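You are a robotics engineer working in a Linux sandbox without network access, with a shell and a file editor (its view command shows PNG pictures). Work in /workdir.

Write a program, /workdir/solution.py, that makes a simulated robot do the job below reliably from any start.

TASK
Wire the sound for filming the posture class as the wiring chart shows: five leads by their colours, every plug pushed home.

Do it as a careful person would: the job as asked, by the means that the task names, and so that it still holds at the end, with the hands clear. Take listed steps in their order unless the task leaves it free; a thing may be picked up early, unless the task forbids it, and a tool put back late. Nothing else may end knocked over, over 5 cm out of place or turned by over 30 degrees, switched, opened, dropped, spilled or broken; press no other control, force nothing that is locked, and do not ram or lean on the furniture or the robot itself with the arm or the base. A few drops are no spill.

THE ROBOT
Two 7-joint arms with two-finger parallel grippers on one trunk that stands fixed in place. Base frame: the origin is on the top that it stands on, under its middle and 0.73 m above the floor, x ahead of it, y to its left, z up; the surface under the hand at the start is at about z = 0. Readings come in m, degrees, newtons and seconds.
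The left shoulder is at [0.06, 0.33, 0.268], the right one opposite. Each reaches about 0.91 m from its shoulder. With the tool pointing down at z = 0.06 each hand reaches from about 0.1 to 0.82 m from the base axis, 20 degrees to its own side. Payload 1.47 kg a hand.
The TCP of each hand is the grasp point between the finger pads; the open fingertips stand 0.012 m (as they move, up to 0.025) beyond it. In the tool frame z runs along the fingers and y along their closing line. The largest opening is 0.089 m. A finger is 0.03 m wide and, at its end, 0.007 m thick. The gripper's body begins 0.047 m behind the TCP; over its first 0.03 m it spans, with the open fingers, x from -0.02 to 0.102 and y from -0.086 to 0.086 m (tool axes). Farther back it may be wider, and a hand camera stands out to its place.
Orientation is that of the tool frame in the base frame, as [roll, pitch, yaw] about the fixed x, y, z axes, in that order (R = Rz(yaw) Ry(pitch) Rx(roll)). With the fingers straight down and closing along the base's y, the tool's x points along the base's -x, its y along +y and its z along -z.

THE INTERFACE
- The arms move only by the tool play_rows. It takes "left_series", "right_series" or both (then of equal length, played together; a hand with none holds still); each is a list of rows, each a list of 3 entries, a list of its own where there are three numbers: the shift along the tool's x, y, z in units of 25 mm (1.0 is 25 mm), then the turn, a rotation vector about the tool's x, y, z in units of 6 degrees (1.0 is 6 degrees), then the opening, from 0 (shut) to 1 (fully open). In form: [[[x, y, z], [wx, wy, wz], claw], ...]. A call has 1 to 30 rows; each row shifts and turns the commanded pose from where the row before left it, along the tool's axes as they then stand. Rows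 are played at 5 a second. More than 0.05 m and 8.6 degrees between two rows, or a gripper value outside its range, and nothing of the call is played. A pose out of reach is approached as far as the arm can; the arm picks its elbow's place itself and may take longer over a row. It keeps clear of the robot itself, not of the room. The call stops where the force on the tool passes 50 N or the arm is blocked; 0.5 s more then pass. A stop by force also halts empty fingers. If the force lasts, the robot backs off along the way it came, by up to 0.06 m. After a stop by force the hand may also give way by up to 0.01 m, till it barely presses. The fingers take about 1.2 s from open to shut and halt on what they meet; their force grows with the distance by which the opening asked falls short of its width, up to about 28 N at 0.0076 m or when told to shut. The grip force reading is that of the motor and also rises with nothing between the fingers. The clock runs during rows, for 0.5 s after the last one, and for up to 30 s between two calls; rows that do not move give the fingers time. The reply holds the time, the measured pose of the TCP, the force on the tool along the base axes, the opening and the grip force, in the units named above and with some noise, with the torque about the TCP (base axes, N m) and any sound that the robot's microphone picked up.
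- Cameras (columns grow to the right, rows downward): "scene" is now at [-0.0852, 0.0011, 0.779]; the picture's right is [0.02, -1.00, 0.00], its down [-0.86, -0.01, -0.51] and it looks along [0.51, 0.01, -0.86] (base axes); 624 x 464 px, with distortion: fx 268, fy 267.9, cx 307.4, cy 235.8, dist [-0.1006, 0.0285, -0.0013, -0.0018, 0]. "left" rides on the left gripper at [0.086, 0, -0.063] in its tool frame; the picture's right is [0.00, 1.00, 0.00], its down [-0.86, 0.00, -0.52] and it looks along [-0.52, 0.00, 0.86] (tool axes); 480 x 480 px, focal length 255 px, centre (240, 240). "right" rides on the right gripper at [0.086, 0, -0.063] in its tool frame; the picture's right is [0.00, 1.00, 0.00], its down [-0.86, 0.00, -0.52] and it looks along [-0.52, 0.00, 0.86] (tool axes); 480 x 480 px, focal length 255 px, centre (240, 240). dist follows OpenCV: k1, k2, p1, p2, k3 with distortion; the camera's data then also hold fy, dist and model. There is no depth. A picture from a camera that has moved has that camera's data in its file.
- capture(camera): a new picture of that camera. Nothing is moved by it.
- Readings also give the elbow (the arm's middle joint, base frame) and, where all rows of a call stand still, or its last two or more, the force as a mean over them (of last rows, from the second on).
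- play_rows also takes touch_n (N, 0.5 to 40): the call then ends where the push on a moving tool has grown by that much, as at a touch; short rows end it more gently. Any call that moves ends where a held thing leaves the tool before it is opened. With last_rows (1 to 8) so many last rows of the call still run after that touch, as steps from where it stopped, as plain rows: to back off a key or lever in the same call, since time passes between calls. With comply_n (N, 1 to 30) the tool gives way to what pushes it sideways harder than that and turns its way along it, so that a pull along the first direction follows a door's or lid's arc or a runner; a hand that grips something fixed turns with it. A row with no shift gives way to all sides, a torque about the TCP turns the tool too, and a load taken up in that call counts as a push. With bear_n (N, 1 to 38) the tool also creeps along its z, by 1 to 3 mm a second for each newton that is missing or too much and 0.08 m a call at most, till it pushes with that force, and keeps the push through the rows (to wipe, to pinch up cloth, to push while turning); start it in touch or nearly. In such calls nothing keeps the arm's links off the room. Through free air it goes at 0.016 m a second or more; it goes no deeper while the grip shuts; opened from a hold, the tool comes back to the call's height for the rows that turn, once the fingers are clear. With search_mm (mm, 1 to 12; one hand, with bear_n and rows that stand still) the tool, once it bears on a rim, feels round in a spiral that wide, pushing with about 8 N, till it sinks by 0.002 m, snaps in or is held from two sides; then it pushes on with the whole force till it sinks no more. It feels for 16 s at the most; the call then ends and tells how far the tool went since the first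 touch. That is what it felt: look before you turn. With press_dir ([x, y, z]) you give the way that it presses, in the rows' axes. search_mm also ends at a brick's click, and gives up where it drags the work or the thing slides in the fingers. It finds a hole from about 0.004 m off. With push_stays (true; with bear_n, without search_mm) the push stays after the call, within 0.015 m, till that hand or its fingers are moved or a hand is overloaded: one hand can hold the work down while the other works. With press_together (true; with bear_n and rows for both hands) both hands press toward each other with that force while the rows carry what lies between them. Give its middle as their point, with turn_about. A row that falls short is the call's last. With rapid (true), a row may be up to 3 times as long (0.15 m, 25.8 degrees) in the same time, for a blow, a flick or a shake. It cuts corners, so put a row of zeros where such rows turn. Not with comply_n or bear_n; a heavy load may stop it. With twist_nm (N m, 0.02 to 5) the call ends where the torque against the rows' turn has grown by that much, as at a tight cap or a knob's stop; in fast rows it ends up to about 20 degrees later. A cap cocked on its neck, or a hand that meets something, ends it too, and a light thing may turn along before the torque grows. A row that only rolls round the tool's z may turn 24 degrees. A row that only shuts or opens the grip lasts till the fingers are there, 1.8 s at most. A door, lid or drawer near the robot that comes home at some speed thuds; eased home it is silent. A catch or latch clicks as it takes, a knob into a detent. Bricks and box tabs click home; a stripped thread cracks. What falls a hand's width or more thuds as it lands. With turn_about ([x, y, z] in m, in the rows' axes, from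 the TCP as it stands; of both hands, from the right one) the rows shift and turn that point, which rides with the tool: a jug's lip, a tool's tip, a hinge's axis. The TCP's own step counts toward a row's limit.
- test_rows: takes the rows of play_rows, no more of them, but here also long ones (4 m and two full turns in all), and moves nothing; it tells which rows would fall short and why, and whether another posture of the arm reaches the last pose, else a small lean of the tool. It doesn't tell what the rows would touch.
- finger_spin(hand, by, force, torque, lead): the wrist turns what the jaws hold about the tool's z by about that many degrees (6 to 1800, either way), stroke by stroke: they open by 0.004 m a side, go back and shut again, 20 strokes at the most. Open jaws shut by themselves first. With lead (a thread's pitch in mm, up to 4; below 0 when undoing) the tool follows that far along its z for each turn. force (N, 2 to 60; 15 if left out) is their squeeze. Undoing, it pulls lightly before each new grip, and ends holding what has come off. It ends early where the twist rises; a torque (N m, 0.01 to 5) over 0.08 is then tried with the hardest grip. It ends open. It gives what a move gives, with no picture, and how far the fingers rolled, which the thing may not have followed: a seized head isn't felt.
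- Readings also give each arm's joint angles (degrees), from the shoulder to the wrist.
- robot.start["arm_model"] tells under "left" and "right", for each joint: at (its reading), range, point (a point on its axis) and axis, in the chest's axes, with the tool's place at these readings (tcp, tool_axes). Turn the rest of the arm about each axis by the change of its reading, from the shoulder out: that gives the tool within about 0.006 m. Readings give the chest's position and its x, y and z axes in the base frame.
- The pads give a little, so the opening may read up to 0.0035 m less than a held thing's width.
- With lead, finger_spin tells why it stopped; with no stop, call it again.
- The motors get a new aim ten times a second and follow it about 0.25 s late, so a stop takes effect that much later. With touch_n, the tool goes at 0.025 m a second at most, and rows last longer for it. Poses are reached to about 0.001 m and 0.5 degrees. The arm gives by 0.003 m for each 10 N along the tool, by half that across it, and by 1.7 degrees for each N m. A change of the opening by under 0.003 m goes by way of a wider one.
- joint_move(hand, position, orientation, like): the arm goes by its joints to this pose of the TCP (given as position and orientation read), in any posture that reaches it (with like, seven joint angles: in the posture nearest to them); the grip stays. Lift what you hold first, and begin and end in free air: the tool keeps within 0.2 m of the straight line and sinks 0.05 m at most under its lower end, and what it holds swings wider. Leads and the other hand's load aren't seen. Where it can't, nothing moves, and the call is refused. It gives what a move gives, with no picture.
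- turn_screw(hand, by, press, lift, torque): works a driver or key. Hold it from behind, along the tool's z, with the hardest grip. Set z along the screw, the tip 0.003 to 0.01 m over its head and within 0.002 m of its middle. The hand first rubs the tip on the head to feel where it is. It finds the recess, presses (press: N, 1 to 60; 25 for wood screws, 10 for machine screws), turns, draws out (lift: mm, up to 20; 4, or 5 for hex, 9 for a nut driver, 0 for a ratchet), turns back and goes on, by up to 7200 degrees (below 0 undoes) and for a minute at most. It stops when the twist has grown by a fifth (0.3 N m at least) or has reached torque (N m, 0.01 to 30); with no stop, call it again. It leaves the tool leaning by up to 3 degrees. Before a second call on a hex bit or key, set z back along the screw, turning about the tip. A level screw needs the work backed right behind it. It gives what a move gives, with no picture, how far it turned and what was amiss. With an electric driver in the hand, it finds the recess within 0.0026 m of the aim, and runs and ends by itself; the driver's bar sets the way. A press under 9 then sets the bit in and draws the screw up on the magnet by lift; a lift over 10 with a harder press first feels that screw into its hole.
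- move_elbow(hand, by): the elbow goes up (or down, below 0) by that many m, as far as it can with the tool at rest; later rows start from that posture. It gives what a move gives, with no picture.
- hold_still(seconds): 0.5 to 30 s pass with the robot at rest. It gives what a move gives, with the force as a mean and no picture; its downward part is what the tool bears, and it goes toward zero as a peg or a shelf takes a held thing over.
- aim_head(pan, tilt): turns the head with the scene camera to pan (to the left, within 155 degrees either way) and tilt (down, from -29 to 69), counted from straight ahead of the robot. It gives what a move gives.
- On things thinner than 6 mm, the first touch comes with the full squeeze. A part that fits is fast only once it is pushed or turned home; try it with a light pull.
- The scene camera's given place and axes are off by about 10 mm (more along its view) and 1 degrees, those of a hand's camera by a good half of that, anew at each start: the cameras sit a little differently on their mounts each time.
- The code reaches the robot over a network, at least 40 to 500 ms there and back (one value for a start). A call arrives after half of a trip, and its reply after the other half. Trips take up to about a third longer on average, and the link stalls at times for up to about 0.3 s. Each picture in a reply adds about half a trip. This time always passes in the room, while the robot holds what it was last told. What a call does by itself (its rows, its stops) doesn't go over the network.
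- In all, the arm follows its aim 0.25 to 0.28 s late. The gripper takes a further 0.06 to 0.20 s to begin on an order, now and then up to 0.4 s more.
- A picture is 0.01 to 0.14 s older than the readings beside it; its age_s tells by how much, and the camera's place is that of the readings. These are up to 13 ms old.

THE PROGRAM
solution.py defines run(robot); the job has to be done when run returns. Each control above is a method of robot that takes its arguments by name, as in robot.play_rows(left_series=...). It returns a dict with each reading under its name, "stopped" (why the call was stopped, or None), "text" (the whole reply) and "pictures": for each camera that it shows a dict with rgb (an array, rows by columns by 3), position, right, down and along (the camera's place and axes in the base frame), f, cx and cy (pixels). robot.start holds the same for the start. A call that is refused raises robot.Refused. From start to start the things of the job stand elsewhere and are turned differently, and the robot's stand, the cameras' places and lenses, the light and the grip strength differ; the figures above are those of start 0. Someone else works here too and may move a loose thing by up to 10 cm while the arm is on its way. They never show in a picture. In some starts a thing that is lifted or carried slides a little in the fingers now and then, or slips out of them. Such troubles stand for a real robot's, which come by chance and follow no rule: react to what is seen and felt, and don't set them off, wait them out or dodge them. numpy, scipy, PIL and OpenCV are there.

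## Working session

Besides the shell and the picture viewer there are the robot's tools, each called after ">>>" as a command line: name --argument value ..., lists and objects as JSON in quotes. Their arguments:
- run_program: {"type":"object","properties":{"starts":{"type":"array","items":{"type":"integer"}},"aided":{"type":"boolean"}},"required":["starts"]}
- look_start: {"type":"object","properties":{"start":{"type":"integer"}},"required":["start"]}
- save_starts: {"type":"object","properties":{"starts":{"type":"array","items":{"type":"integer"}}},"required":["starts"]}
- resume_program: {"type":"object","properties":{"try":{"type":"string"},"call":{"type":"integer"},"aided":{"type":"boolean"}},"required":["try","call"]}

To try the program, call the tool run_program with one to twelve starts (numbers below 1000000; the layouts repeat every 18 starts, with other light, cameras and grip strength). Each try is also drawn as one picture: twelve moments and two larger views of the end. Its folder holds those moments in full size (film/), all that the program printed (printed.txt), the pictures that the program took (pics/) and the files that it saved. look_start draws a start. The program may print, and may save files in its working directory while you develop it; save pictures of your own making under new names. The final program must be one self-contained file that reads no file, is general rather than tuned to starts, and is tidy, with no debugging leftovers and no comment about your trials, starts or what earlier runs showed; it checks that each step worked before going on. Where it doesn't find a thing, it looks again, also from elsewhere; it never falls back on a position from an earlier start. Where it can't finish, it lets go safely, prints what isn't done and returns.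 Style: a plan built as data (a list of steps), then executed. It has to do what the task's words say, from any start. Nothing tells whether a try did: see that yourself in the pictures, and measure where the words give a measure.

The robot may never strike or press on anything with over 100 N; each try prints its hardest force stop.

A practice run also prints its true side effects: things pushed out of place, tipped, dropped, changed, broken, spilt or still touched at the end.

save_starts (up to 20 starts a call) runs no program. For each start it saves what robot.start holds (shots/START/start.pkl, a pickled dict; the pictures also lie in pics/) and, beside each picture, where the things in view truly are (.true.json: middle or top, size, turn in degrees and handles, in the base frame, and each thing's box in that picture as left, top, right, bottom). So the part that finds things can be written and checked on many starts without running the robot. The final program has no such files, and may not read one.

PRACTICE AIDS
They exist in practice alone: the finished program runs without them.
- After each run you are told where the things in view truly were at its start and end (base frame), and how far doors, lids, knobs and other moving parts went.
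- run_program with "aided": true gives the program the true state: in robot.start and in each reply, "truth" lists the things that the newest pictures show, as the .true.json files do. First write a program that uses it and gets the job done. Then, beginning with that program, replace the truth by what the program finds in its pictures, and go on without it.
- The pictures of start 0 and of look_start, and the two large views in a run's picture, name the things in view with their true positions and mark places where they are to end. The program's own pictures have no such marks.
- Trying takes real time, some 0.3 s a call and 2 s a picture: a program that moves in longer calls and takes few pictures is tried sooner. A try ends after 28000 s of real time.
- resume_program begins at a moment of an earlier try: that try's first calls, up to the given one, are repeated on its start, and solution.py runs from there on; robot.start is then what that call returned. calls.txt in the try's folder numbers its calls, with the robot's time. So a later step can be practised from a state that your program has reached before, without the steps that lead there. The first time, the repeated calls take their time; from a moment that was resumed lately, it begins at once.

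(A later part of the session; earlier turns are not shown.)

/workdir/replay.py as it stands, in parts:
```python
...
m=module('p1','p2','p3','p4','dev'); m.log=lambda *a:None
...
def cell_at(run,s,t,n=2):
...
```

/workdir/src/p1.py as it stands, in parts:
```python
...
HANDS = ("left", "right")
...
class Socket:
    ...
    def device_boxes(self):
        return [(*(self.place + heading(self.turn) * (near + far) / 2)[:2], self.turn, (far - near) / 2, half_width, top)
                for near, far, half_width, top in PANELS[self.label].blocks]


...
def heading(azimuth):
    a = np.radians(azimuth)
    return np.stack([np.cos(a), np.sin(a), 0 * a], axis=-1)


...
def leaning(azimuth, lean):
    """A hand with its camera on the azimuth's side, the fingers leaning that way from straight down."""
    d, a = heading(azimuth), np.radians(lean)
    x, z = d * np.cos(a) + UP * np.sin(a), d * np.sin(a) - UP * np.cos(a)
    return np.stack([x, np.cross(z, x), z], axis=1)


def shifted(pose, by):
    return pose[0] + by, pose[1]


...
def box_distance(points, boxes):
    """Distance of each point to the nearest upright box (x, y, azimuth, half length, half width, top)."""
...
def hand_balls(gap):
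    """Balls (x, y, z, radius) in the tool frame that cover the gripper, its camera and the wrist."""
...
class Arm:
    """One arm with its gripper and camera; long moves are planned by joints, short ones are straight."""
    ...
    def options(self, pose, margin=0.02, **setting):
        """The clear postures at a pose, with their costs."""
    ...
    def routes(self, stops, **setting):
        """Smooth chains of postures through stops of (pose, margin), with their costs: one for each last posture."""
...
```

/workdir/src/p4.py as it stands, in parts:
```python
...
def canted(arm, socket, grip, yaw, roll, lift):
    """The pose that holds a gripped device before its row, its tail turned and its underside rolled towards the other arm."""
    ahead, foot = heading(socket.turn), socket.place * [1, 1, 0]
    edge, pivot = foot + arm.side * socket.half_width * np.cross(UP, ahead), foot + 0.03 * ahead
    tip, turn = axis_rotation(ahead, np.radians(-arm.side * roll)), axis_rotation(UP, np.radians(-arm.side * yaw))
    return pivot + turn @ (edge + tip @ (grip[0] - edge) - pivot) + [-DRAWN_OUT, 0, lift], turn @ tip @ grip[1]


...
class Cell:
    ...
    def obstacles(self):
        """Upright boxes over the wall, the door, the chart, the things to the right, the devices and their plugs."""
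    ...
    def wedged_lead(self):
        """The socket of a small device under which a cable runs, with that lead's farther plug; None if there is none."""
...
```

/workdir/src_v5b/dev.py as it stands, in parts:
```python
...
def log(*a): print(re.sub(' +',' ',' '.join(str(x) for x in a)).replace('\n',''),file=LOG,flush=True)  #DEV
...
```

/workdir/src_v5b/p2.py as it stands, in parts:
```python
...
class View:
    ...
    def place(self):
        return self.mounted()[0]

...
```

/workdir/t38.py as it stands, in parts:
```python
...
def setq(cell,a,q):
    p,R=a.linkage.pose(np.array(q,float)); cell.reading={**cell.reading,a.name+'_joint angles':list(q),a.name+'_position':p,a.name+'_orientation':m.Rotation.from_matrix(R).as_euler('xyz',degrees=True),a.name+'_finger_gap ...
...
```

View /workdir/v/a.png

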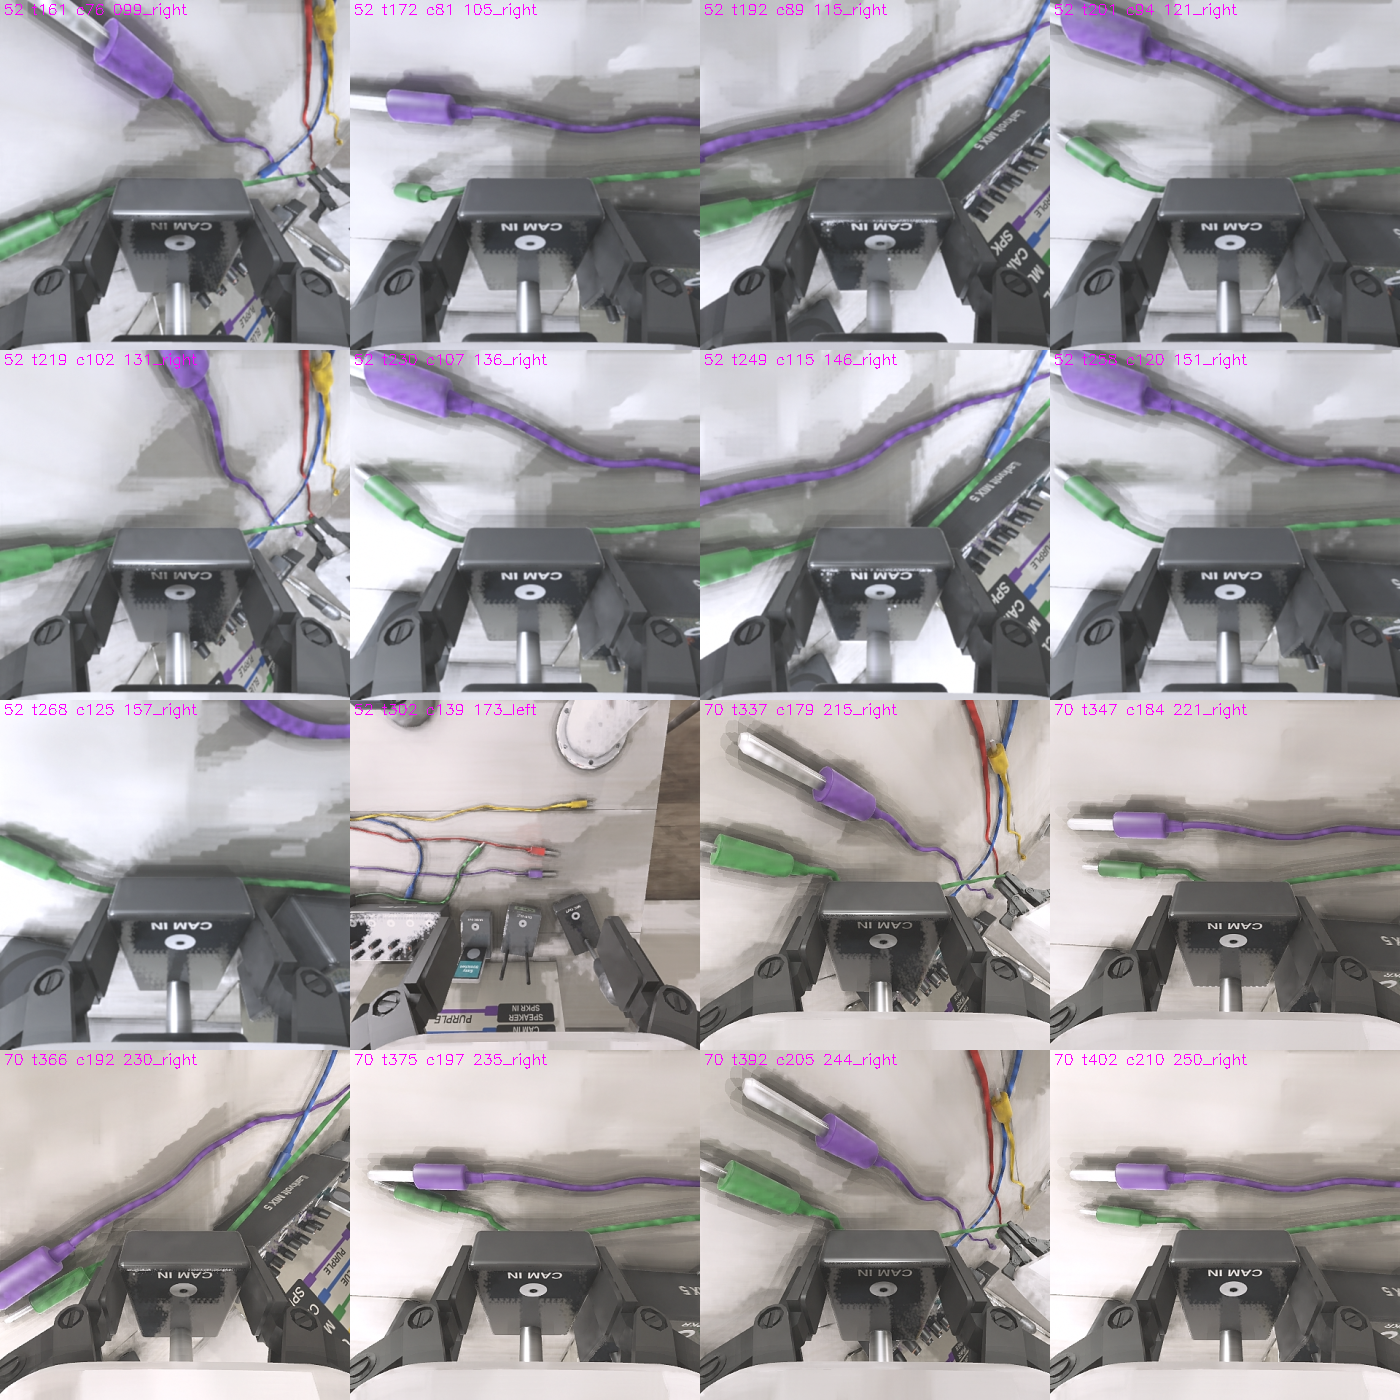

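```bash
cd /workdir && cat src/p1.py
```

```text
"""Wires the sound for the posture class: five leads, each plug pushed home in its socket.

Each plug is taken from the table with a leaning hand, turned upright, lined up over its socket by
that hand's camera, felt into the hole with light taps and pushed until it snaps home.
Lengths are in metres and angles in degrees; a pose is a pair (position, rotation matrix).
"""
from contextlib import suppress
from dataclasses import dataclass, field, replace
from functools import cache, cached_property, partial
from itertools import combinations, islice, permutations, product

import cv2
import numpy as np
from PIL import Image, ImageDraw, ImageFont
from scipy import ndimage
from scipy.optimize import least_squares, linear_sum_assignment
from scipy.spatial.transform import Rotation

UP = np.array([0.0, 0.0, 1.0])
STILL = (np.zeros(3), np.zeros(3))
HANDS = ("left", "right")
FULL_GAP = 0.089
FINGER_END = 0.025
FINGER_HALF = 0.015
FINGER_THICK = 0.007
CAMERA_AT = np.array([0.086, 0.0, -0.063])
CAMERA_SLANT = 31.2
CARRY_HEIGHT = 0.165

BODY = 0.028
RELIEF = 0.010
CABLE_RADIUS = 0.0025
RING_RADIUS = 0.0083
HOLE_RADII = (0.0022, 0.0036)
LABEL_AHEAD = 0.0162


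@dataclass(frozen=True)
class Lead:
    """A lead's colour and length, and the size of the plugs at its ends."""
    colour: str
    hue: float
    saturation: float
    length: float
    radius: float
    pin: float
    pin_radius: float


@dataclass(frozen=True)
class Panel:
    """What surrounds a socket: its height, its lettering's size, and blocks (from, to, half width, top) behind it."""
    top: float
    lettering: tuple
    blocks: tuple


RED = Lead("red", 3, 0.52, 0.61, 0.0075, 0.030, 0.0032)
YELLOW = Lead("yellow", 51, 0.56, 0.49, 0.006, 0.014, 0.0018)
GREEN = Lead("green", 124, 0.34, 0.45, 0.006, 0.014, 0.0018)
BLUE = Lead("blue", 222, 0.44, 0.45, 0.006, 0.014, 0.0018)
PURPLE = Lead("purple", 267, 0.35, 0.54, 0.0075, 0.030, 0.0032)
LEADS = (RED, YELLOW, GREEN, BLUE, PURPLE)

MIXER_BLOCKS = ((-0.025, 0.086, 0.024, 0.049), (0.03, 0.086, 0.024, 0.06))
PANELS = {
    "MIC OUT": Panel(0.0427, (0.031, 0.0056), ((-0.025, 0.086, 0.035, 0.043), (0.025, 0.086, 0.025, 0.186))),
    "CLIP OUT": Panel(0.0388, (0.031, 0.005), ((-0.025, 0.076, 0.035, 0.039), (0.055, 0.076, 0.035, 0.116))),
    "MUSIC OUT": Panel(0.0327, (0.031, 0.0042), ((-0.025, 0.076, 0.031, 0.033), (0.04, 0.076, 0.031, 0.11))),
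    "CAM IN": Panel(0.031, (0.029, 0.0058), ((-0.025, 0.086, 0.034, 0.031), (0.022, 0.086, 0.042, 0.115))),
    "SPKR IN": Panel(0.071, (0.031, 0.0056), ((-0.026, 0.076, 0.036, 0.071), (0.035, 0.076, 0.02, 0.082))),
    "CLIP": Panel(0.0489, (0.019, 0.0058), MIXER_BLOCKS),
    "MIC": Panel(0.0489, (0.015, 0.0058), MIXER_BLOCKS),
    "MUSIC": Panel(0.0489, (0.0265, 0.0058), MIXER_BLOCKS),
    "SPKR": Panel(0.0489, (0.0225, 0.0058), MIXER_BLOCKS),
    "CAM": Panel(0.0489, (0.0185, 0.0058), MIXER_BLOCKS),
}


@dataclass
class Socket:
    """A socket, the plug that stands in it, and what has been tried for it so far."""
    label: str
    place: np.ndarray
    turn: float
    lead: Lead = None
    home: bool = False
    proud: float = 0.0
    plug_places: list = field(default_factory=list)
    earlier_moves: list = field(default_factory=list)
    failed_approaches: list = field(default_factory=list)

    @property
    def on_mixer(self):
        return PANELS[self.label].blocks is MIXER_BLOCKS

    @property
    def half_width(self):
        return PANELS[self.label].blocks[0][2]

    def device_boxes(self):
        return [(*(self.place + heading(self.turn) * (near + far) / 2)[:2], self.turn, (far - near) / 2, half_width, top)
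                for near, far, half_width, top in PANELS[self.label].blocks]


@dataclass
class Plug:
    """The shoulder is the middle of the body's front face; the direction is that of the pin."""
    lead: Lead
    shoulder: np.ndarray
    direction: np.ndarray

    def at(self, along):
        return self.shoulder + np.multiply.outer(along, self.direction)

    def carried(self, before, after):
        """The plug, had it gone with a hand from one pose to another."""
        R = after[1] @ before[1].T
        return Plug(self.lead, after[0] + R @ (self.shoulder - before[0]), R @ self.direction)


@dataclass
class Hold:
    """What a hand has taken: the plug as it lay, the grasp, the fingers' gap, and the plug in the tool's axes."""
    plug: Plug
    grasp: object
    gap: float
    held: Plug
    caught: bool = False


class Setback(Exception):
    """A step did not work out; the message says what was seen or felt."""


class Refusal(Setback):
    """The robot would not carry out a call."""


# ---------------------------------------------------------------- geometry

def norm(v):
    return np.linalg.norm(v, axis=-1)


def unit(v):
    return v / norm(v)[..., None]


def dot(a, b):
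    return np.sum(a * b, axis=-1)


def apply(R, v):
    return (R @ np.asarray(v, float)[..., None])[..., 0]


def inverse(R):
    return np.swapaxes(R, -1, -2)


def wrap(degrees):
    return (degrees + 180) % 360 - 180


def heading(azimuth):
    a = np.radians(azimuth)
    return np.stack([np.cos(a), np.sin(a), 0 * a], axis=-1)


def azimuth_of(v):
    return np.degrees(np.arctan2(v[..., 1], v[..., 0]))


def axis_rotation(axis, radians):
    a = np.asarray(radians, float)[..., None, None]
    K = np.cross(np.eye(3), np.asarray(axis, float)[..., None, :])
    return np.eye(3) + np.sin(a) * K + (1 - np.cos(a)) * (K @ K)


def angle_about(axis, a, b):
    """The turn about the axis that brings a towards b, in radians."""
    return np.arctan2(dot(axis, np.cross(a, b)), dot(a, b) - dot(a, axis) * dot(b, axis))


def angles_for_dot(axis, a, b, value):
    """Both turns of a about the axis after which its product with b has that value."""
    fixed = dot(a, axis) * dot(b, axis)
    c, s = dot(a, b) - fixed, dot(b, np.cross(axis, a))
    with np.errstate(invalid="ignore", divide="ignore"):
        spread = np.arccos((value - fixed) / np.hypot(c, s))
    return np.stack([np.arctan2(s, c) + spread, np.arctan2(s, c) - spread])


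def leaning(azimuth, lean):
    """A hand with its camera on the azimuth's side, the fingers leaning that way from straight down."""
    d, a = heading(azimuth), np.radians(lean)
    x, z = d * np.cos(a) + UP * np.sin(a), d * np.sin(a) - UP * np.cos(a)
    return np.stack([x, np.cross(z, x), z], axis=1)


def shifted(pose, by):
    return pose[0] + by, pose[1]


def turn_between(R, other):
    return np.degrees(Rotation.from_matrix(inverse(R) @ other).magnitude())


def box_distance(points, boxes):
    """Distance of each point to the nearest upright box (x, y, azimuth, half length, half width, top)."""
    boxes = np.asarray(boxes, float)
    dx, dy = points[..., None, 0] - boxes[:, 0], points[..., None, 1] - boxes[:, 1]
    c, s = np.cos(np.radians(boxes[:, 2])), np.sin(np.radians(boxes[:, 2]))
    u = np.maximum(np.abs(dx * c + dy * s) - boxes[:, 3], 0)
    v = np.maximum(np.abs(dy * c - dx * s) - boxes[:, 4], 0)
    w = np.maximum(points[..., None, 2] - boxes[:, 5], 0)
    return np.sqrt((u * u + v * v + w * w).min(axis=-1))


# ---------------------------------------------------------------- the arms

def hand_balls(gap):
    """Balls (x, y, z, radius) in the tool frame that cover the gripper, its camera and the wrist."""
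    balls = [(0.094, 0, -0.082, 0.022), (0.058, 0, -0.11, 0.016), (-0.04, 0, -0.105, 0.028),
             (0, 0, -0.068, 0.023), (0, 0, -0.165, 0.047), (0, 0, -0.205, 0.055), (0, 0, -0.247, 0.06)]
    for side in (-1, 1):
        pad = side * gap / 2
        balls += [(x, pad + side * 0.0035, 0.0215, 0.004) for x in (-0.0115, 0, 0.0115)]
        balls += [(x, pad + side * 0.006, z, 0.008) for x in (-0.008, 0.008) for z in (0.008, -0.008)]
        balls += [(x, pad + side * y, z, 0.009) for x in (-0.007, 0.007) for y, z in ((0.012, -0.022), (0.026, -0.037))]
        balls += [(0, pad + side * 0.029, -0.056, 0.014)]
        balls += [(0, side * 0.029, z, r) for z, r in ((-0.068, 0.024), (-0.095, 0.029), (-0.125, 0.034))]
    return np.array(balls, float)


class Linkage:
    """Forward and inverse kinematics of one arm, from the model that the robot gives."""

    LINK_RADII = np.array([0.065, 0.065, 0.065, 0.08, 0.065, 0.06, 0.055, 0.05, 0.055])

    def __init__(self, model, chest):
        self.at = np.array(model["at"])
        self.low, self.high = np.array(model["range"]).T
        self.points = np.array(model["point"]) + chest
        self.axes = unit(np.array(model["axis"]))
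        self.tcp = np.array(model["tcp"]) + chest
        self.tool = np.array(model["tool_axes"]).T
        self.shoulder = self.points[0]

    def frames(self, q):
        turns = np.radians(q - self.at)
        R, p, frames = np.eye(3), np.zeros(3), []
        for j, (axis, point) in enumerate(zip(self.axes, self.points)):
            step = axis_rotation(axis, turns[..., j])
            p, R = p + apply(R, point - apply(step, point)), R @ step
            frames.append((p, R))
        return frames

    def pose(self, q):
        p, R = self.frames(q)[6]
        return p + apply(R, self.tcp), R @ self.tool

    def balls(self, q, gap):
        """Centres and radii of balls over the links (first) and the hand, for postures q."""
        frames = self.frames(q)
        upper, elbow, wrist = (frames[j][0] + apply(frames[j][1], self.points[j]) for j in (2, 3, 4))
        forearm = apply(frames[4][1], self.axes[4])
        forearm = forearm * np.sign(dot(forearm, elbow - wrist))[..., None]
        links = [self.shoulder + (upper - self.shoulder) * part for part in (0.35, 0.7, 1.0)] + [elbow]
        links += [wrist + forearm * back for back in (0.3, 0.22, 0.15, 0.075, 0.0)]
        hand = hand_balls(gap)
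        p, R = frames[6]
        on_hand = p[..., None, :] + (self.tcp + hand[:, :3] @ self.tool.T) @ inverse(R)
        return np.concatenate([np.stack(links, axis=-2), on_hand], axis=-2), np.r_[self.LINK_RADII, hand[:, 3]]

    def base_balls(self, q):
        """Centres and radii of balls over the column and the shoulder, which bulges to one side."""
        (_, swivel), _, (p, R) = self.frames(q)[:3]
        bulge = self.shoulder - np.sign(self.shoulder[1]) * 0.06 * apply(swivel, self.axes[1])
        upper = unit(p + apply(R, self.points[2]) - self.shoulder)
        column = [self.shoulder * [1, 1, part] + 0 * bulge for part in (0.15, 0.45, 0.75, 1.0)]
        return np.stack(column + [bulge, bulge + 0.1 * upper], axis=-2), np.array([0.07, 0.075, 0.08, 0.08, 0.08, 0.07])

    def postures(self, pose):
        """The postures that reach the pose, solved in closed form for each angle of the last joint."""
        a, elbow, wrist = self.axes, self.points[3], self.points[4]
        t7 = np.radians(np.arange(self.low[6], self.high[6], 3.0) - self.at[6])
        whole = pose[1] @ self.tool.T
        G = whole @ axis_rotation(a[6], -t7)
        reach = pose[0] + whole @ (self.points[6] - self.tcp) + apply(G, wrist - self.points[6]) - self.shoulder
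        fore, upper = wrist - elbow, self.shoulder - elbow
        t4 = angles_for_dot(a[3], fore, upper, (fore @ fore + upper @ upper - dot(reach, reach)) / 2)
        R4 = axis_rotation(a[3], t4)
        aim = axis_rotation(unit(unit(apply(R4, fore) - upper) + unit(reach)), np.pi)
        swivel = angles_for_dot(unit(reach), apply(aim @ R4, a[4]), apply(G, a[5]), 0.0)
        R3 = axis_rotation(unit(reach), swivel) @ aim
        rest = inverse(R3 @ R4) @ G
        t5 = angle_about(a[4], a[5], apply(rest, a[5]))
        t6 = -angle_about(a[5], a[4], apply(inverse(rest), a[4]))
        t2 = angles_for_dot(a[1], a[2], a[0], dot(apply(R3, a[2]), a[0]))
        R2 = axis_rotation(a[1], t2)
        t1 = angle_about(a[0], apply(R2, a[2]), apply(R3, a[2]))
        t3 = angle_about(a[2], a[1], apply(inverse(axis_rotation(a[0], t1) @ R2) @ R3, a[1]))
        q = np.degrees(np.stack(np.broadcast_arrays(t1, t2, t3, t4, t5, t6, t7), axis=-1)).reshape(-1, 7)
        middle = (self.low + self.high) / 2
        q = wrap(q + self.at - middle) + middle
        usable = np.all((q > self.low + 6) & (q < self.high - 6), axis=1)
        return q[usable & (q[:, 5] > 10) & (np.abs(q[:, [0, 2, 4]]).max(axis=1) < 140)]

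    def strain(self, q):
        """How awkward a posture is: twisted, or near the end of a joint."""
        margin = np.minimum(q - self.low, self.high - q)
        twist = (q[..., 2] / 60) ** 2 + (q[..., 4] / 80) ** 2 + (q[..., 1] / 90) ** 2
        return twist + 6 * np.exp(-margin / 12).sum(axis=-1) + 6 * np.exp(-np.abs(q[..., 5]) / 15)


class Arm:
    """One arm with its gripper and camera; long moves are planned by joints, short ones are straight."""

    TRUNK = [(-0.02, 0, 0, 0.03, 0.03, 0.9), (0.0, 0, 0, 0.09, 0.03, 0.13), (0.02, 0, 0, 0.05, 0.05, 0.07)]
    PARKED = np.array([-65.0, -20, 0, 125, 0, 76, 0])

    def __init__(self, cell, name):
        start = cell.robot.start
        self.cell, self.name, self.side = cell, name, 1 if name == "left" else -1
        self.linkage = Linkage(start["arm_model"][name], UP * start["chest position"][2])
        self.opening = min(self.gap, FULL_GAP)
        self.mount, self.white = np.zeros(6), np.ones(3)
        self.holding = None

    def reading(self, what):
        return np.array(self.cell.reading[f"{self.name}_{what}"])

    @property
    def pose(self):
        return self.reading("position"), Rotation.from_euler("xyz", self.reading("orientation"), degrees=True).as_matrix()

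    @property
    def joints(self):
        return self.reading("joint angles")

    @property
    def gap(self):
        return float(self.reading("finger_gap"))

    @property
    def other(self):
        return self.cell.arms[HANDS[self.side > 0]]

    def clearance(self, q, gap=None, other_at=None, elbow_room=0.03):
        """For postures q: the room left to the things on the table, and to the robot itself."""
        centres, radii = self.linkage.balls(q, self.gap if gap is None else gap)
        links = len(Linkage.LINK_RADII)
        spare = np.where(np.arange(len(radii)) < links, elbow_room, 0.0)
        things = box_distance(centres, self.cell.obstacles()) - radii - spare
        big = radii > 0.02
        things[..., big] = np.minimum(things, centres[..., 2] - radii - spare)[..., big]
        trunk = box_distance(centres, self.TRUNK) - radii
        base, base_radii = self.linkage.base_balls(q)
        own = norm(centres[..., links - 2:, None, :] - base[..., None, :, :]) - radii[links - 2:, None] - base_radii - 0.012
        other_at = self.other.joints if other_at is None else other_at
        theirs, their_radii = (np.concatenate(parts) for parts in zip(self.other.linkage.balls(other_at, self.other.gap),
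                                                                      self.other.linkage.base_balls(other_at)))
        mine, coarse = radii > 0.0075, their_radii > 0.0085
        apart = norm(centres[..., mine, None, :] - theirs[coarse]) - radii[mine, None] - their_radii[coarse] - 0.025
        return things.min(axis=-1), np.minimum.reduce([trunk.min(axis=-1), own.min(axis=(-1, -2)), apart.min(axis=(-1, -2))])

    def options(self, pose, margin=0.02, **setting):
        """The clear postures at a pose, with their costs."""
        q = self.linkage.postures(pose)
        if not len(q):
            return q, np.zeros(0)
        q = q[np.argsort(self.linkage.strain(q))][:120][::1 + (len(q) > 60)]
        things, robot = self.clearance(q, **setting)
        clear = (things > margin) & (robot > 0.005)
        return q[clear], (self.linkage.strain(q) + 3 * np.exp(-np.maximum(robot, 0) / 0.025))[clear]

    def line_is_clear(self, a, b, held=None, **setting):
        """Whether a straight line of the joints is free; with a plug in the hand it must also be easy on the lead."""
        q = a + (b - a) * np.linspace(0, 1, int(np.abs(b - a).max() / 3) + 3)[:, None]
        p, _ = self.linkage.pose(q)
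        if p[:, 2].min() < min(p[0, 2], p[-1, 2], 0.2) - 0.045 or self.cell.among_leads(p[1:-1], p[[0, -1], 0].max()).any():
            return False
        if held is not None and not self.carries_gently(q, held):
            return False
        return all(room.min() > min(enough, room[0] - 0.002, room[-1] - 0.002)
                   for room, enough in zip(self.clearance(q, **setting), (0.02, 0.003)))

    def carries_gently(self, q, held):
        """Whether the plug keeps near its direct way and within its lead's reach, without twirling or hitting things."""
        p, R = self.linkage.pose(q)
        grip, tip = p + apply(R, held.at(-BODY)), p + apply(R, held.at(held.lead.pin))
        chord = grip[0] + (grip[-1] - grip[0]) * np.linspace(0, 1, 15)[:, None]
        twirl = turn_between(R[:-1], R[1:]).sum()
        room = np.minimum(box_distance(tip, self.cell.obstacles()), tip[:, 2])
        spans = [norm(grip - anchor) for anchor in self.cell.anchors(held.lead)]
        return (norm(grip[:, None] - chord).min(axis=1).max() < 0.09 and twirl < 200
                and room.min() > min(0.03, room[0] - 0.004, room[-1] - 0.004)
                and all(span.max() < max(span[0], span[-1], 0.26) + 0.015 for span in spans))

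    def joint_move(self, q):
        p, R = self.linkage.pose(q)
        reply = self.cell.call("joint_move", hand=self.name, position=p.tolist(), like=q.tolist(),
                               orientation=Rotation.from_matrix(R).as_euler("xyz", degrees=True).tolist())
        if reply["stopped"]:
            raise Setback(f"the {self.name} arm was stopped on its way: {reply['stopped']}")
        if self.holding and norm(self.reading("force")) > 4.5:
            self.holding.caught = True
            raise Setback(f"the {self.holding.plug.lead.colour} lead is caught on something")

    def swing(self, q):
        """Goes to a posture in a straight line of the joints, in stretches short enough to stay on it."""
        count = int(np.max(np.abs(q - self.joints) / ([65] * 6 + [150]))) + 1
        for goal in np.linspace(self.joints, q, count + 1)[1:]:
            try:
                self.joint_move(goal)
            except Refusal:
                for nearer in np.linspace(self.joints, goal, 4)[1:]:
                    self.joint_move(nearer)
                log("split helped")  #DEV

    def ways(self, goals):
        """Clear ways from the present posture to any of the goals: first the direct ones, then detours."""
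        held = self.holding and self.holding.held
        for i, goal in enumerate(goals):
            if self.line_is_clear(self.joints, goal, held):
                yield i, [goal]
        chance = np.random.default_rng(0)
        for spread, (i, goal) in product((12, 25, 45, 30), enumerate(goals[:3])):
            now = self.joints
            vias = now + (goal - now) * chance.uniform(0.1, 0.9, (150, 1)) + chance.normal(0, spread, (150, 7))
            vias = np.clip(vias, self.linkage.low + 10, self.linkage.high - 10)
            (things, robot), places = self.clearance(vias), self.linkage.pose(vias)[0]
            usable = (things > 0.04) & (robot > 0.015) & (vias[:, 5] > 15) & (places[:, 2] > 0.1) & ~self.cell.among_leads(places)
            if held:
                start, end = (self.linkage.pose(q)[0] for q in (now, goal))
                usable &= norm(places - start) + norm(places - end) < norm(end - start) + 0.1
            vias = vias[usable]
            vias = vias[np.argsort(norm(vias - now) + norm(vias - goal))][:24]
            firsts, lasts = [], []
            for via in vias:
                first, last = self.line_is_clear(now, via, held), self.line_is_clear(via, goal, held)
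                firsts, lasts = firsts + [via] * first, lasts + [via] * last
                if first and last and self.line_is_clear(self.joints, via, held):
                    yield i, [via, goal]
            for first, last in product(firsts[:5], lasts[:5]):
                if not held and self.line_is_clear(first, last) and self.line_is_clear(self.joints, first):
                    yield i, [first, last, goal]

    def travel(self, goals):
        """Goes through free air to one of these postures, the earlier ones preferred; gives its number."""
        for i, way in islice(self.ways(goals), 8):
            try:
                for q in way:
                    self.swing(q)
                return i
            except Refusal:
                continue
        raise Setback(f"the {self.name} arm has no clear way")

    def go(self, pose):
        q, costs = self.options(pose)
        self.travel(q[np.argsort(costs + norm(q - self.joints) / 150)][:30:4])

    def routes(self, stops, **setting):
        """Smooth chains of postures through stops of (pose, margin), with their costs: one for each last posture."""
        chains, total = np.zeros((1, 0, 7)), np.zeros(1)
        for pose, margin in stops:
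            q, costs = self.options(pose, margin, **setting)
            step = q[:, None] - chains[:, -1] if chains.size else np.zeros((len(q), 1, 7))
            sums = total + np.where(np.abs(step).max(axis=-1, initial=0) < 40, dot(step, step) / 60 ** 2, np.inf)
            reached = np.isfinite(sums).any(axis=1)
            if not reached.any():
                return np.zeros((0, len(stops), 7)), np.zeros(0)
            chains = np.concatenate([chains[sums.argmin(axis=1)], q[:, None]], axis=1)[reached]
            total = (sums.min(axis=1) + costs / len(stops))[reached]
        return chains, total

    def play(self, rows, **limits):
        """Plays rows of (shift, turn) in the tool's axes; tells whether something stopped them."""
        series = [[(np.asarray(shift) / 0.025).tolist(), (np.asarray(turn) / 6).tolist(), self.opening / FULL_GAP]
                  for shift, turn in rows]
        return bool(self.cell.call("play_rows", **{f"{self.name}_series": series}, **limits)["stopped"])

    def slide(self, pose, step=0.02, rest=0, **limits):
        """Moves straight to a pose nearby and rests there for some rows; tells whether something stopped the hand."""
        p, R = self.pose
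        turn = Rotation.from_matrix(R.T @ pose[1]).as_rotvec(degrees=True)
        count = int(np.clip(np.ceil(max(norm(pose[0] - p) / step, norm(turn) / 5)), 1, 30 - rest))
        along = [R @ Rotation.from_rotvec(turn * i / count, degrees=True).as_matrix() for i in range(count)]
        return self.play([(Ri.T @ (pose[0] - p) / count, turn / count) for Ri in along] + [STILL] * rest, **limits)

    def set_gap(self, gap):
        if gap != self.opening:
            self.opening = gap
            self.play([STILL])

    def check_hold(self):
        if self.holding and self.gap < 0.75 * self.holding.gap:
            raise Setback(f"the {self.holding.plug.lead.colour} plug has slipped from the pads")

    def let_go(self, gap):
        self.holding = None
        self.set_gap(gap)

    def look(self):
        return View(self.cell.call("capture", camera=self.name)["pictures"][self.name], self)

    def rise(self, height):
        p, R = self.pose
        if p[2] < height - 0.005:
            self.slide((p + UP * (height - p[2]), R))

    def draw_back(self, place):
        """Draws the open hand back to a place, feeling for a loop of cable round the fingers and swerving out of it."""
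        R = self.pose[1]
        for swerve in ((0, 0, 0), (0, 0.06, 0), (0, -0.06, 0), (0.06, 0, 0), (-0.06, 0, 0)):
            if not self.slide((place + R @ swerve, R), touch_n=2.5):
                return
            log("SNAG", (self.pose[0] - place).round(3), brief(self)); self.look()  #DEV
            self.slide(shifted(self.pose, R[:, 2] * 0.02))
        raise Setback("a cable holds the hand back")

    def park(self):
        """Takes the arm up and out to its own side, away from the other's work."""
        if np.abs(self.joints[:6] - self.PARKED[:6]).max() > 8:
            self.travel([np.r_[self.PARKED[:6], np.clip(self.joints[6], -160, 160)]])


def camera_pose(place, azimuth, tilt):
    """The hand's pose with its camera at that place, looking towards the azimuth, tilted from straight down."""
    R = leaning(azimuth + 180, CAMERA_SLANT - tilt)
    return np.asarray(place, float) - R @ CAMERA_AT, R
```

```bash
cd /workdir && cat t40.py replay.py src/dev.py build.py; grep -n "def device_boxes" -B32 -A16 src/p2.py; sed -n 60,82p runs/040_start60/calls.txt | tr '\n' ';'; sed -n 86,100p runs/040_start60/calls.txt | tr '\n' ';'; echo; sed -n 60,80p runs/040_start52/calls.txt | tr '\n' ';'
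```

```text
from t38 import *
for s in (6,16):
    t0=[float(l.split()[-1]) for l in open(f'runs/023_start{s}/log.txt') if l.startswith('==')][0]
    cell=cell_at(23,s,t0); cell.look_further=lambda:None
    for a in cell.arms.values(): setq(cell,a,m.Arm.PARKED)
    socket,plug=cell.wedged_lead()
    puller=cell.arms[m.HANDS[int(plug.shoulder[1]<socket.place[1])]]; holder=puller.other
    mv=cell.plan_shifting(m.PULLING_GRASPS,[puller],[],plug,cell.views,None); q=puller.linkage.postures(m.shifted(mv.grasp.pose(plug),m.UP*.015)); setq(cell,puller,q[m.norm(q-mv.posture).argmin()])
    gap=2*socket.half_width+.008; obs=cell.obstacles(); own=socket.device_boxes(); rest=[b for b in obs if b not in own]
    for lean in (-3,-6,-10,-15,-20):
        grip=np.r_[(socket.place-.006*m.heading(socket.turn))[:2],.033],m.leaning(socket.turn+180,lean)
        stops=[(m.shifted(grip,-grip[1][:,2]*.1),.015),(grip,-.002)]+[(m.canted(holder,socket,grip,y,r,0),-np.inf) for y,r in ((0,0),(0,18),(0,37),(16,37),(32,37))]
        ch,co=holder.routes(stops,gap=gap); B=m.hand_balls(gap-.008)
        print(s,lean,[len(holder.options(p,mg,gap=gap)[0]) for p,mg in stops],len(ch),co.min().round(1) if len(co) else None,'room',[round(1000*(m.box_distance(p+B[:,:3]@R.T,rest)-B[:,3]).min()) for (p,R),_ in stops[2:]],ch[co.argmin()].round()[[0,4]].tolist() if len(ch) else '')
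from off import *
from vu import load
from pv import pictures
import os,re,sys
m=module('p1','p2','p3','p4','dev'); m.log=lambda *a:None
def view(cell,f,gap=0.089):
    h='left' if 'left' in f else 'right'; arm=cell.arms[h]; v0=m.View(cell.robot.start['pictures'][h],arm); v=m.View(load(f),arm)
    p0,R0=cell.start_pose[h]; Rt=v.given_axes@v0.given_axes.T@R0; v.hand_pose=(v.given_place-Rt@R0.T@(v0.given_place-p0),Rt); v.gap=gap; return v
def cell_at(run,s,t,n=2):
    cell=m.Cell(FakeRobot(pickle.load(open(f'shots/{s%18}/start.pkl','rb')))); cell.start_pose={h:a.pose for h,a in cell.arms.items()}
    P=pictures(run,s); c=f'v/cell{run}_{s}.pkl'; arms=list(cell.arms.values())
    if not os.path.exists(c):
        t0=[float(l.split()[-1]) for l in open(f'runs/{run:03d}_start{s}/log.txt') if l.startswith('==')][0]; V=[view(cell,f) for (_,tt),f in P if tt<t0][:18]
        S=[(v,p) for v in V for p in m.find_rings(v,np.array([0.45,0,0.045]),0.15,0.58,scales=(0.93,1.1))]
        for tol in (0.014,0.004): G=m.group_sightings(S,tol,2); m.calibrate(arms,G)
        K=m.name_sockets(m.group_sightings(S,0.002,2),.25)
        pickle.dump(({k:(x.place,x.turn) for k,x in K.items()},[(a.mount,m.colour_cast([v for v in V if v.arm is a])) for a in arms]),open(c,'wb'))
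    K,A=pickle.load(open(c,'rb')); cell.sockets={k:m.Socket(k,*x) for k,x in K.items()}
    for a,(mo,w) in zip(arms,A): a.mount,a.white=mo,w
    now=0
    for l in open(f'runs/{run:03d}_start{s}/log.txt'):
        if l.startswith('=='): now=float(l.split()[-1]); lead=[x for x in m.LEADS if x.colour==l.split()[1]][0]
        if now>=t-1: break
        if l.startswith('DONE'): cell.sockets[re.match(r'DONE (.*) (True|False)',l)[1]].lead=lead
    cell.views=[view(cell,f) for (c,tt),f in P if tt>t+.2 and load(f)['position'][2]>.3][:n]
    return cell
L={l.colour[0]:l for l in m.LEADS}
def why(cell,plug):
    out={}
    for g in m.SHIFTING_GRASPS:
        if not cell.has_room(g,plug): k='room'
        elif g.crowding(plug,cell.views)>60: k='crowd'
        else:
            pose=g.pose(plug); k=''
            for a in cell.arms.values():
                for i,(ps,mg) in enumerate(m.picking_stops(pose,pose[0][2]+.04)):
                    q=a.linkage.postures(ps)
                    if not len(q): k+=f' ik{i}'; break
                    th,ro=a.clearance(q[::3],gap=g.gap(plug.lead),other_at=m.Arm.PARKED)
                    if not ((th>mg)&(ro>.005)).any(): k+=f' thing{i}' if not (th>mg).any() else f' robot{i}'; break
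                else: k+=' ok'
        out[k]=out.get(k,0)+1
    return out
if __name__=='__main__':
  for a in sys.argv[2:]:
    s,t,c=a.split(':'); cell=cell_at(int(sys.argv[1]),int(s),float(t))
    for p in cell.loose_plugs(L[c],cell.views)[:2]:
        print(a,p.shoulder.round(3),round(m.azimuth_of(p.direction)),'dev %.3f'%m.box_distance(p.at(-.014),cell.device_boxes()),why(cell,p))
import re  #DEV
LOG=open('log.txt','w')  #DEV
def log(*a): print(re.sub(' +',' ',' '.join(str(x) for x in a)).replace('\n',''),file=LOG,flush=True)  #DEV
def truth(cell,plug):  #DEV
    T=[t for t in cell.reading.get('truth',[]) if t['name']==plug.lead.colour+' plug']  #DEV
    c=plug.at((plug.lead.pin-0.038)/2)  #DEV
    if T: t=min(T,key=lambda t:norm(np.array(t['centre'])-c)); return 'TRUE '+str(((t['centre']-c)*1000).round(1))+' tilt '+str(t['tilt'])  #DEV
def brief(arm):  #DEV
    r=arm.cell.reading  #DEV
    return f"F={r[arm.name+'_force']} gap={arm.gap} "+' '.join(re.findall(r'heard: [a-z, ]+',r['text']))+' '+re.sub(r'stopped in row \d+ \(\w+ hand\): ','',r['stopped'] or '')[:14]  #DEV
Grasp.__repr__=lambda g:f'G({g.back*1000:.0f},{g.skew},{g.lean},{g.roll})'+(f"C z{g.level*1000:.0f}" if g.on_cable else "")  #DEV
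SEEN={}  #DEV
def watch(cell,control,reply):  #DEV
    for t in reply.get('truth',[]):  #DEV
        if 'plug' in t['name'] or 'roller' in t['name'] or 'lead' in t['name'] or 'centre' not in t: continue  #DEV
        a=SEEN.setdefault(t['name'],[t,t]); c=np.array(t['centre'])  #DEV
        if norm(c-a[1]['centre'])>0.008 or abs(wrap(t.get('yaw',0)-a[1].get('yaw',0)))>6:  #DEV
            log('MOVED',t['name'],'t',cell.reading['time'],'total',((c-a[0]['centre'])*1000).round(),wrap(t.get('yaw',0)-a[0].get('yaw',0))); a[1]=t  #DEV
    if 'thud' in reply['text']: log('THUD',cell.reading['time'])  #DEV

_watch=watch  #DEV
def watch(cell,control,reply):  #DEV
    _watch(cell,control,reply)  #DEV
    if reply.get('stopped') and not re.search(r'as was asked',reply['stopped']): log('STOP',cell.reading['time'],control,reply['stopped'][:200])  #DEV
import sys,glob
parts=sorted(glob.glob('/workdir/src/p[0-9].py'))
s=''.join(open(p).read() for p in parts)
if 'final' in sys.argv: s=''.join(l for l in s.splitlines(True) if '#DEV' not in l)
else: s+='\n\n'+open('/workdir/src/dev.py').read()
for a in sys.argv[1:]:
    if a.endswith('.py'): s+='\n'+open(a).read()
open('/workdir/solution.py','w').write(s); compile(s,'s','exec'); print(s.count('\n'),'lines')
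60 89.6 s joint_move;61 89.8 s capture;62 91.3 s joint_move;63 91.4 s capture;64 93.2 s joint_move;65 94.8 s joint_move;66 97.0 s joint_move;67 99.6 s joint_move;68 102.2 s joint_move;69 104.9 s joint_move;70 105.0 s capture;71 107.3 s joint_move;72 107.4 s capture;73 114.6 s joint_move;74 116.8 s joint_move;75 118.3 s joint_move;76 120.5 s play_rows;77 122.8 s joint_move;78 124.3 s joint_move;79 124.5 s capture;80 125.8 s play_rows;81 125.9 s capture;82 127.6 s play_rows;86 135.1 s play_rows;87 137.4 s play_rows;88 141.1 s joint_move;89 144.8 s joint_move;90 149.5 s play_rows;91 151.4 s play_rows;92 152.6 s play_rows;93 154.4 s play_rows;94 157.1 s play_rows;95 159.4 s play_rows;96 161.4 s play_rows;97 162.2 s play_rows;98 163.7 s play_rows;99 168.5 s play_rows;100 168.6 s capture;
60 118.0 s play_rows;61 119.2 s play_rows;62 120.9 s play_rows;63 125.3 s joint_move;64 128.9 s joint_move;65 131.2 s joint_move;66 136.2 s play_rows;67 138.3 s play_rows;68 139.7 s play_rows;69 143.3 s play_rows;70 146.9 s play_rows;71 149.5 s play_rows;72 151.9 s play_rows;73 153.1 s play_rows;74 154.9 s play_rows;75 160.7 s play_rows;76 161.2 s capture;77 163.6 s play_rows;78 166.0 s play_rows;79 168.6 s play_rows;80 172.0 s play_rows;
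```

```bash
cd /workdir && cat > t42.py <<'E'
from t38 import *
for s in (6,16):
    t0=[float(l.split()[-1]) for l in open(f'runs/023_start{s}/log.txt') if l.startswith('==')][0]
    cell=cell_at(23,s,t0); cell.look_further=lambda:None
    for a in cell.arms.values(): setq(cell,a,m.Arm.PARKED)
    socket,plug=cell.wedged_lead()
    puller=cell.arms[m.HANDS[int(plug.shoulder[1]<socket.place[1])]]; holder=puller.other
    print(s,{k:(v.place.round(3).tolist(),round(v.turn)) for k,v in cell.sockets.items() if k not in('MIC','SPKR')},plug.shoulder.round(3))
    gap=2*socket.half_width+.008; obs=cell.obstacles(); own=socket.device_boxes(); rest=[b for b in obs if b not in own]
    cell.obstacles=lambda:rest
    for lean in (-3,-10):
      grip=np.r_[(socket.place-.006*m.heading(socket.turn))[:2],.033],m.leaning(socket.turn+180,lean)
      for d,e,yaw in ((.125,0,0),(.125,.06,0),(.125,.12,0),(.125,.2,0),(.1,.06,20),(.1,.12,20),(.1,.06,-20)):
        m.DRAWN_OUT=d; by=np.array([0,-holder.side*e,0])
        stops=[(grip,-np.inf)]+[(m.shifted(m.canted(holder,socket,grip,y,r,0),by),-np.inf) for y,r in ((0,0),(yaw,20),(yaw,40),(yaw,58))]
        ch,co=holder.routes(stops,gap=gap-.008,other_at=m.Arm.PARKED); B=m.hand_balls(gap-.008)
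        print(s,lean,d,e,yaw,[len(holder.options(p,mg,gap=gap)[0]) for p,mg in stops],len(ch),co.min().round(1) if len(co) else None,'room',[round(1000*(m.box_distance(p+B[:,:3]@R.T,rest)-B[:,3]).min()) for (p,R),_ in stops[2:]],ch[co.argmin()].round()[[0,4]].tolist() if len(ch) else '')
E
python3 t42.py 2>&1 | cut -c1-420 | tail -32
```

```text
6 {'MUSIC': ([0.351, -0.052, 0.049], 2), 'CLIP': ([0.349, 0.024, 0.049], 0), 'MUSIC OUT': ([0.374, 0.113, 0.032], -12), 'CAM': ([0.353, -0.128, 0.049], 2), 'MIC OUT': ([0.495, 0.279, 0.042], -25), 'CAM IN': ([0.364, -0.235, 0.029], 0), 'CLIP OUT': ([0.366, 0.202, 0.039], 0), 'SPKR IN': ([0.367, -0.344, 0.069], 2)} [ 0.272 -0.205  0.008]
6 -3 0.125 0 0 [46, 1, 0, 0, 0] 0 None room [107, 114, 125] 
6 -3 0.125 0.06 0 [46, 21, 0, 0, 0] 0 None room [94, 101, 108] 
6 -3 0.125 0.12 0 [46, 46, 4, 8, 0] 0 None room [73, 76, 85] 
6 -3 0.125 0.2 0 [46, 39, 9, 26, 12] 0 None room [73, 73, 73] 
6 -3 0.1 0.06 20 [46, 30, 22, 32, 56] 1 9.2 room [75, 76, 77] [[104.0, -33.0, -90.0, 156.0, -62.0, 39.0, -112.0], [60.0, -104.0, -115.0, 158.0, -64.0, 73.0, -166.0]]
6 -3 0.1 0.12 20 [46, 49, 33, 15, 30] 5 8.2 room [57, 55, 55] [[-75.0, 48.0, 90.0, 154.0, -73.0, 52.0, -106.0], [-102.0, 91.0, 63.0, 160.0, -62.0, 49.0, -163.0]]
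6 -3 0.1 0.06 -20 [46, 30, 1, 0, 0] 0 None room [57, 70, 84] 
6 -10 0.125 0 0 [38, 0, 0, 0, 0] 0 None room [105, 113, 124] 
6 -10 0.125 0.06 0 [38, 10, 0, 0, 0] 0 None room [92, 99, 106] 
6 -10 0.125 0.12 0 [38, 40, 8, 0, 0] 0 None room [71, 74, 84] 
6 -10 0.125 0.2 0 [38, 40, 18, 16, 0] 0 None room [70, 70, 70] 
6 -10 0.1 0.06 20 [38, 19, 4, 12, 19] 1 12.0 room [73, 74, 75] [[92.0, -12.0, -77.0, 162.0, -54.0, 18.0, -115.0], [48.0, -108.0, -122.0, 162.0, -71.0, 74.0, -166.0]]
6 -10 0.1 0.12 20 [38, 48, 6, 13, 23] 2 9.8 room [56, 55, 55] [[100.0, -28.0, -87.0, 159.0, -72.0, 32.0, -103.0], [76.0, -83.0, -122.0, 165.0, -64.0, 36.0, -166.0]]
6 -10 0.1 0.06 -20 [38, 19, 3, 0, 0] 0 None room [56, 69, 83] 
16 {'CLIP OUT': ([0.42, 0.202, 0.039], -12), 'CLIP': ([0.413, 0.017, 0.049], 0), 'MUSIC OUT': ([0.43, 0.103, 0.033], -2), 'CAM': ([0.413, -0.134, 0.049], 0), 'MIC OUT': ([0.403, 0.308, 0.043], 22), 'MUSIC': ([0.413, -0.059, 0.049], 0), 'CAM IN': ([0.404, -0.227, 0.031], 5), 'SPKR IN': ([0.486, -0.337, 0.07], -12)} [0.357 0.143 0.006]
16 -3 0.125 0 0 [50, 6, 3, 16, 50] 0 None room [107, 71, 22] 
16 -3 0.125 0.06 0 [50, 25, 6, 9, 16] 1 9.6 room [101, 100, 58] [[104.0, -49.0, -94.0, 149.0, -72.0, 52.0, -118.0], [46.0, -94.0, -122.0, 166.0, -67.0, 61.0, -166.0]]
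16 -3 0.125 0.12 0 [50, 41, 14, 10, 17] 3 9.1 room [93, 88, 85] [[104.0, -49.0, -94.0, 149.0, -72.0, 52.0, -118.0], [66.0, -86.0, -126.0, 168.0, -73.0, 39.0, -157.0]]
16 -3 0.125 0.2 0 [50, 43, 17, 28, 19] 0 None room [93, 80, 60] 
16 -3 0.1 0.06 20 [50, 38, 41, 57, 55] 0 None room [75, 76, 55] 
16 -3 0.1 0.12 20 [50, 42, 50, 28, 57] 4 7.3 room [48, 47, 47] [[-75.0, 40.0, 85.0, 150.0, -67.0, 45.0, -121.0], [-98.0, 99.0, 70.0, 149.0, -58.0, 62.0, -166.0]]
16 -3 0.1 0.06 -20 [50, 38, 7, 3, 0] 0 None room [65, 70, 69] 
16 -10 0.125 0 0 [53, 0, 0, 2, 20] 0 None room [106, 70, 22] 
16 -10 0.125 0.06 0 [53, 11, 0, 0, 15] 0 None room [98, 97, 57] 
16 -10 0.125 0.12 0 [53, 34, 6, 10, 7] 0 None room [92, 92, 83] 
16 -10 0.125 0.2 0 [53, 46, 16, 29, 22] 0 None room [93, 91, 71] 
16 -10 0.1 0.06 20 [53, 25, 27, 41, 56] 0 None room [73, 74, 55] 
16 -10 0.1 0.12 20 [53, 43, 26, 23, 30] 2 8.4 room [50, 47, 46] [[-78.0, 32.0, 85.0, 154.0, -73.0, 33.0, -115.0], [-104.0, 99.0, 66.0, 154.0, -62.0, 56.0, -166.0]]
16 -10 0.1 0.06 -20 [53, 25, 7, 0, 0] 0 None room [63, 68, 71] 
```

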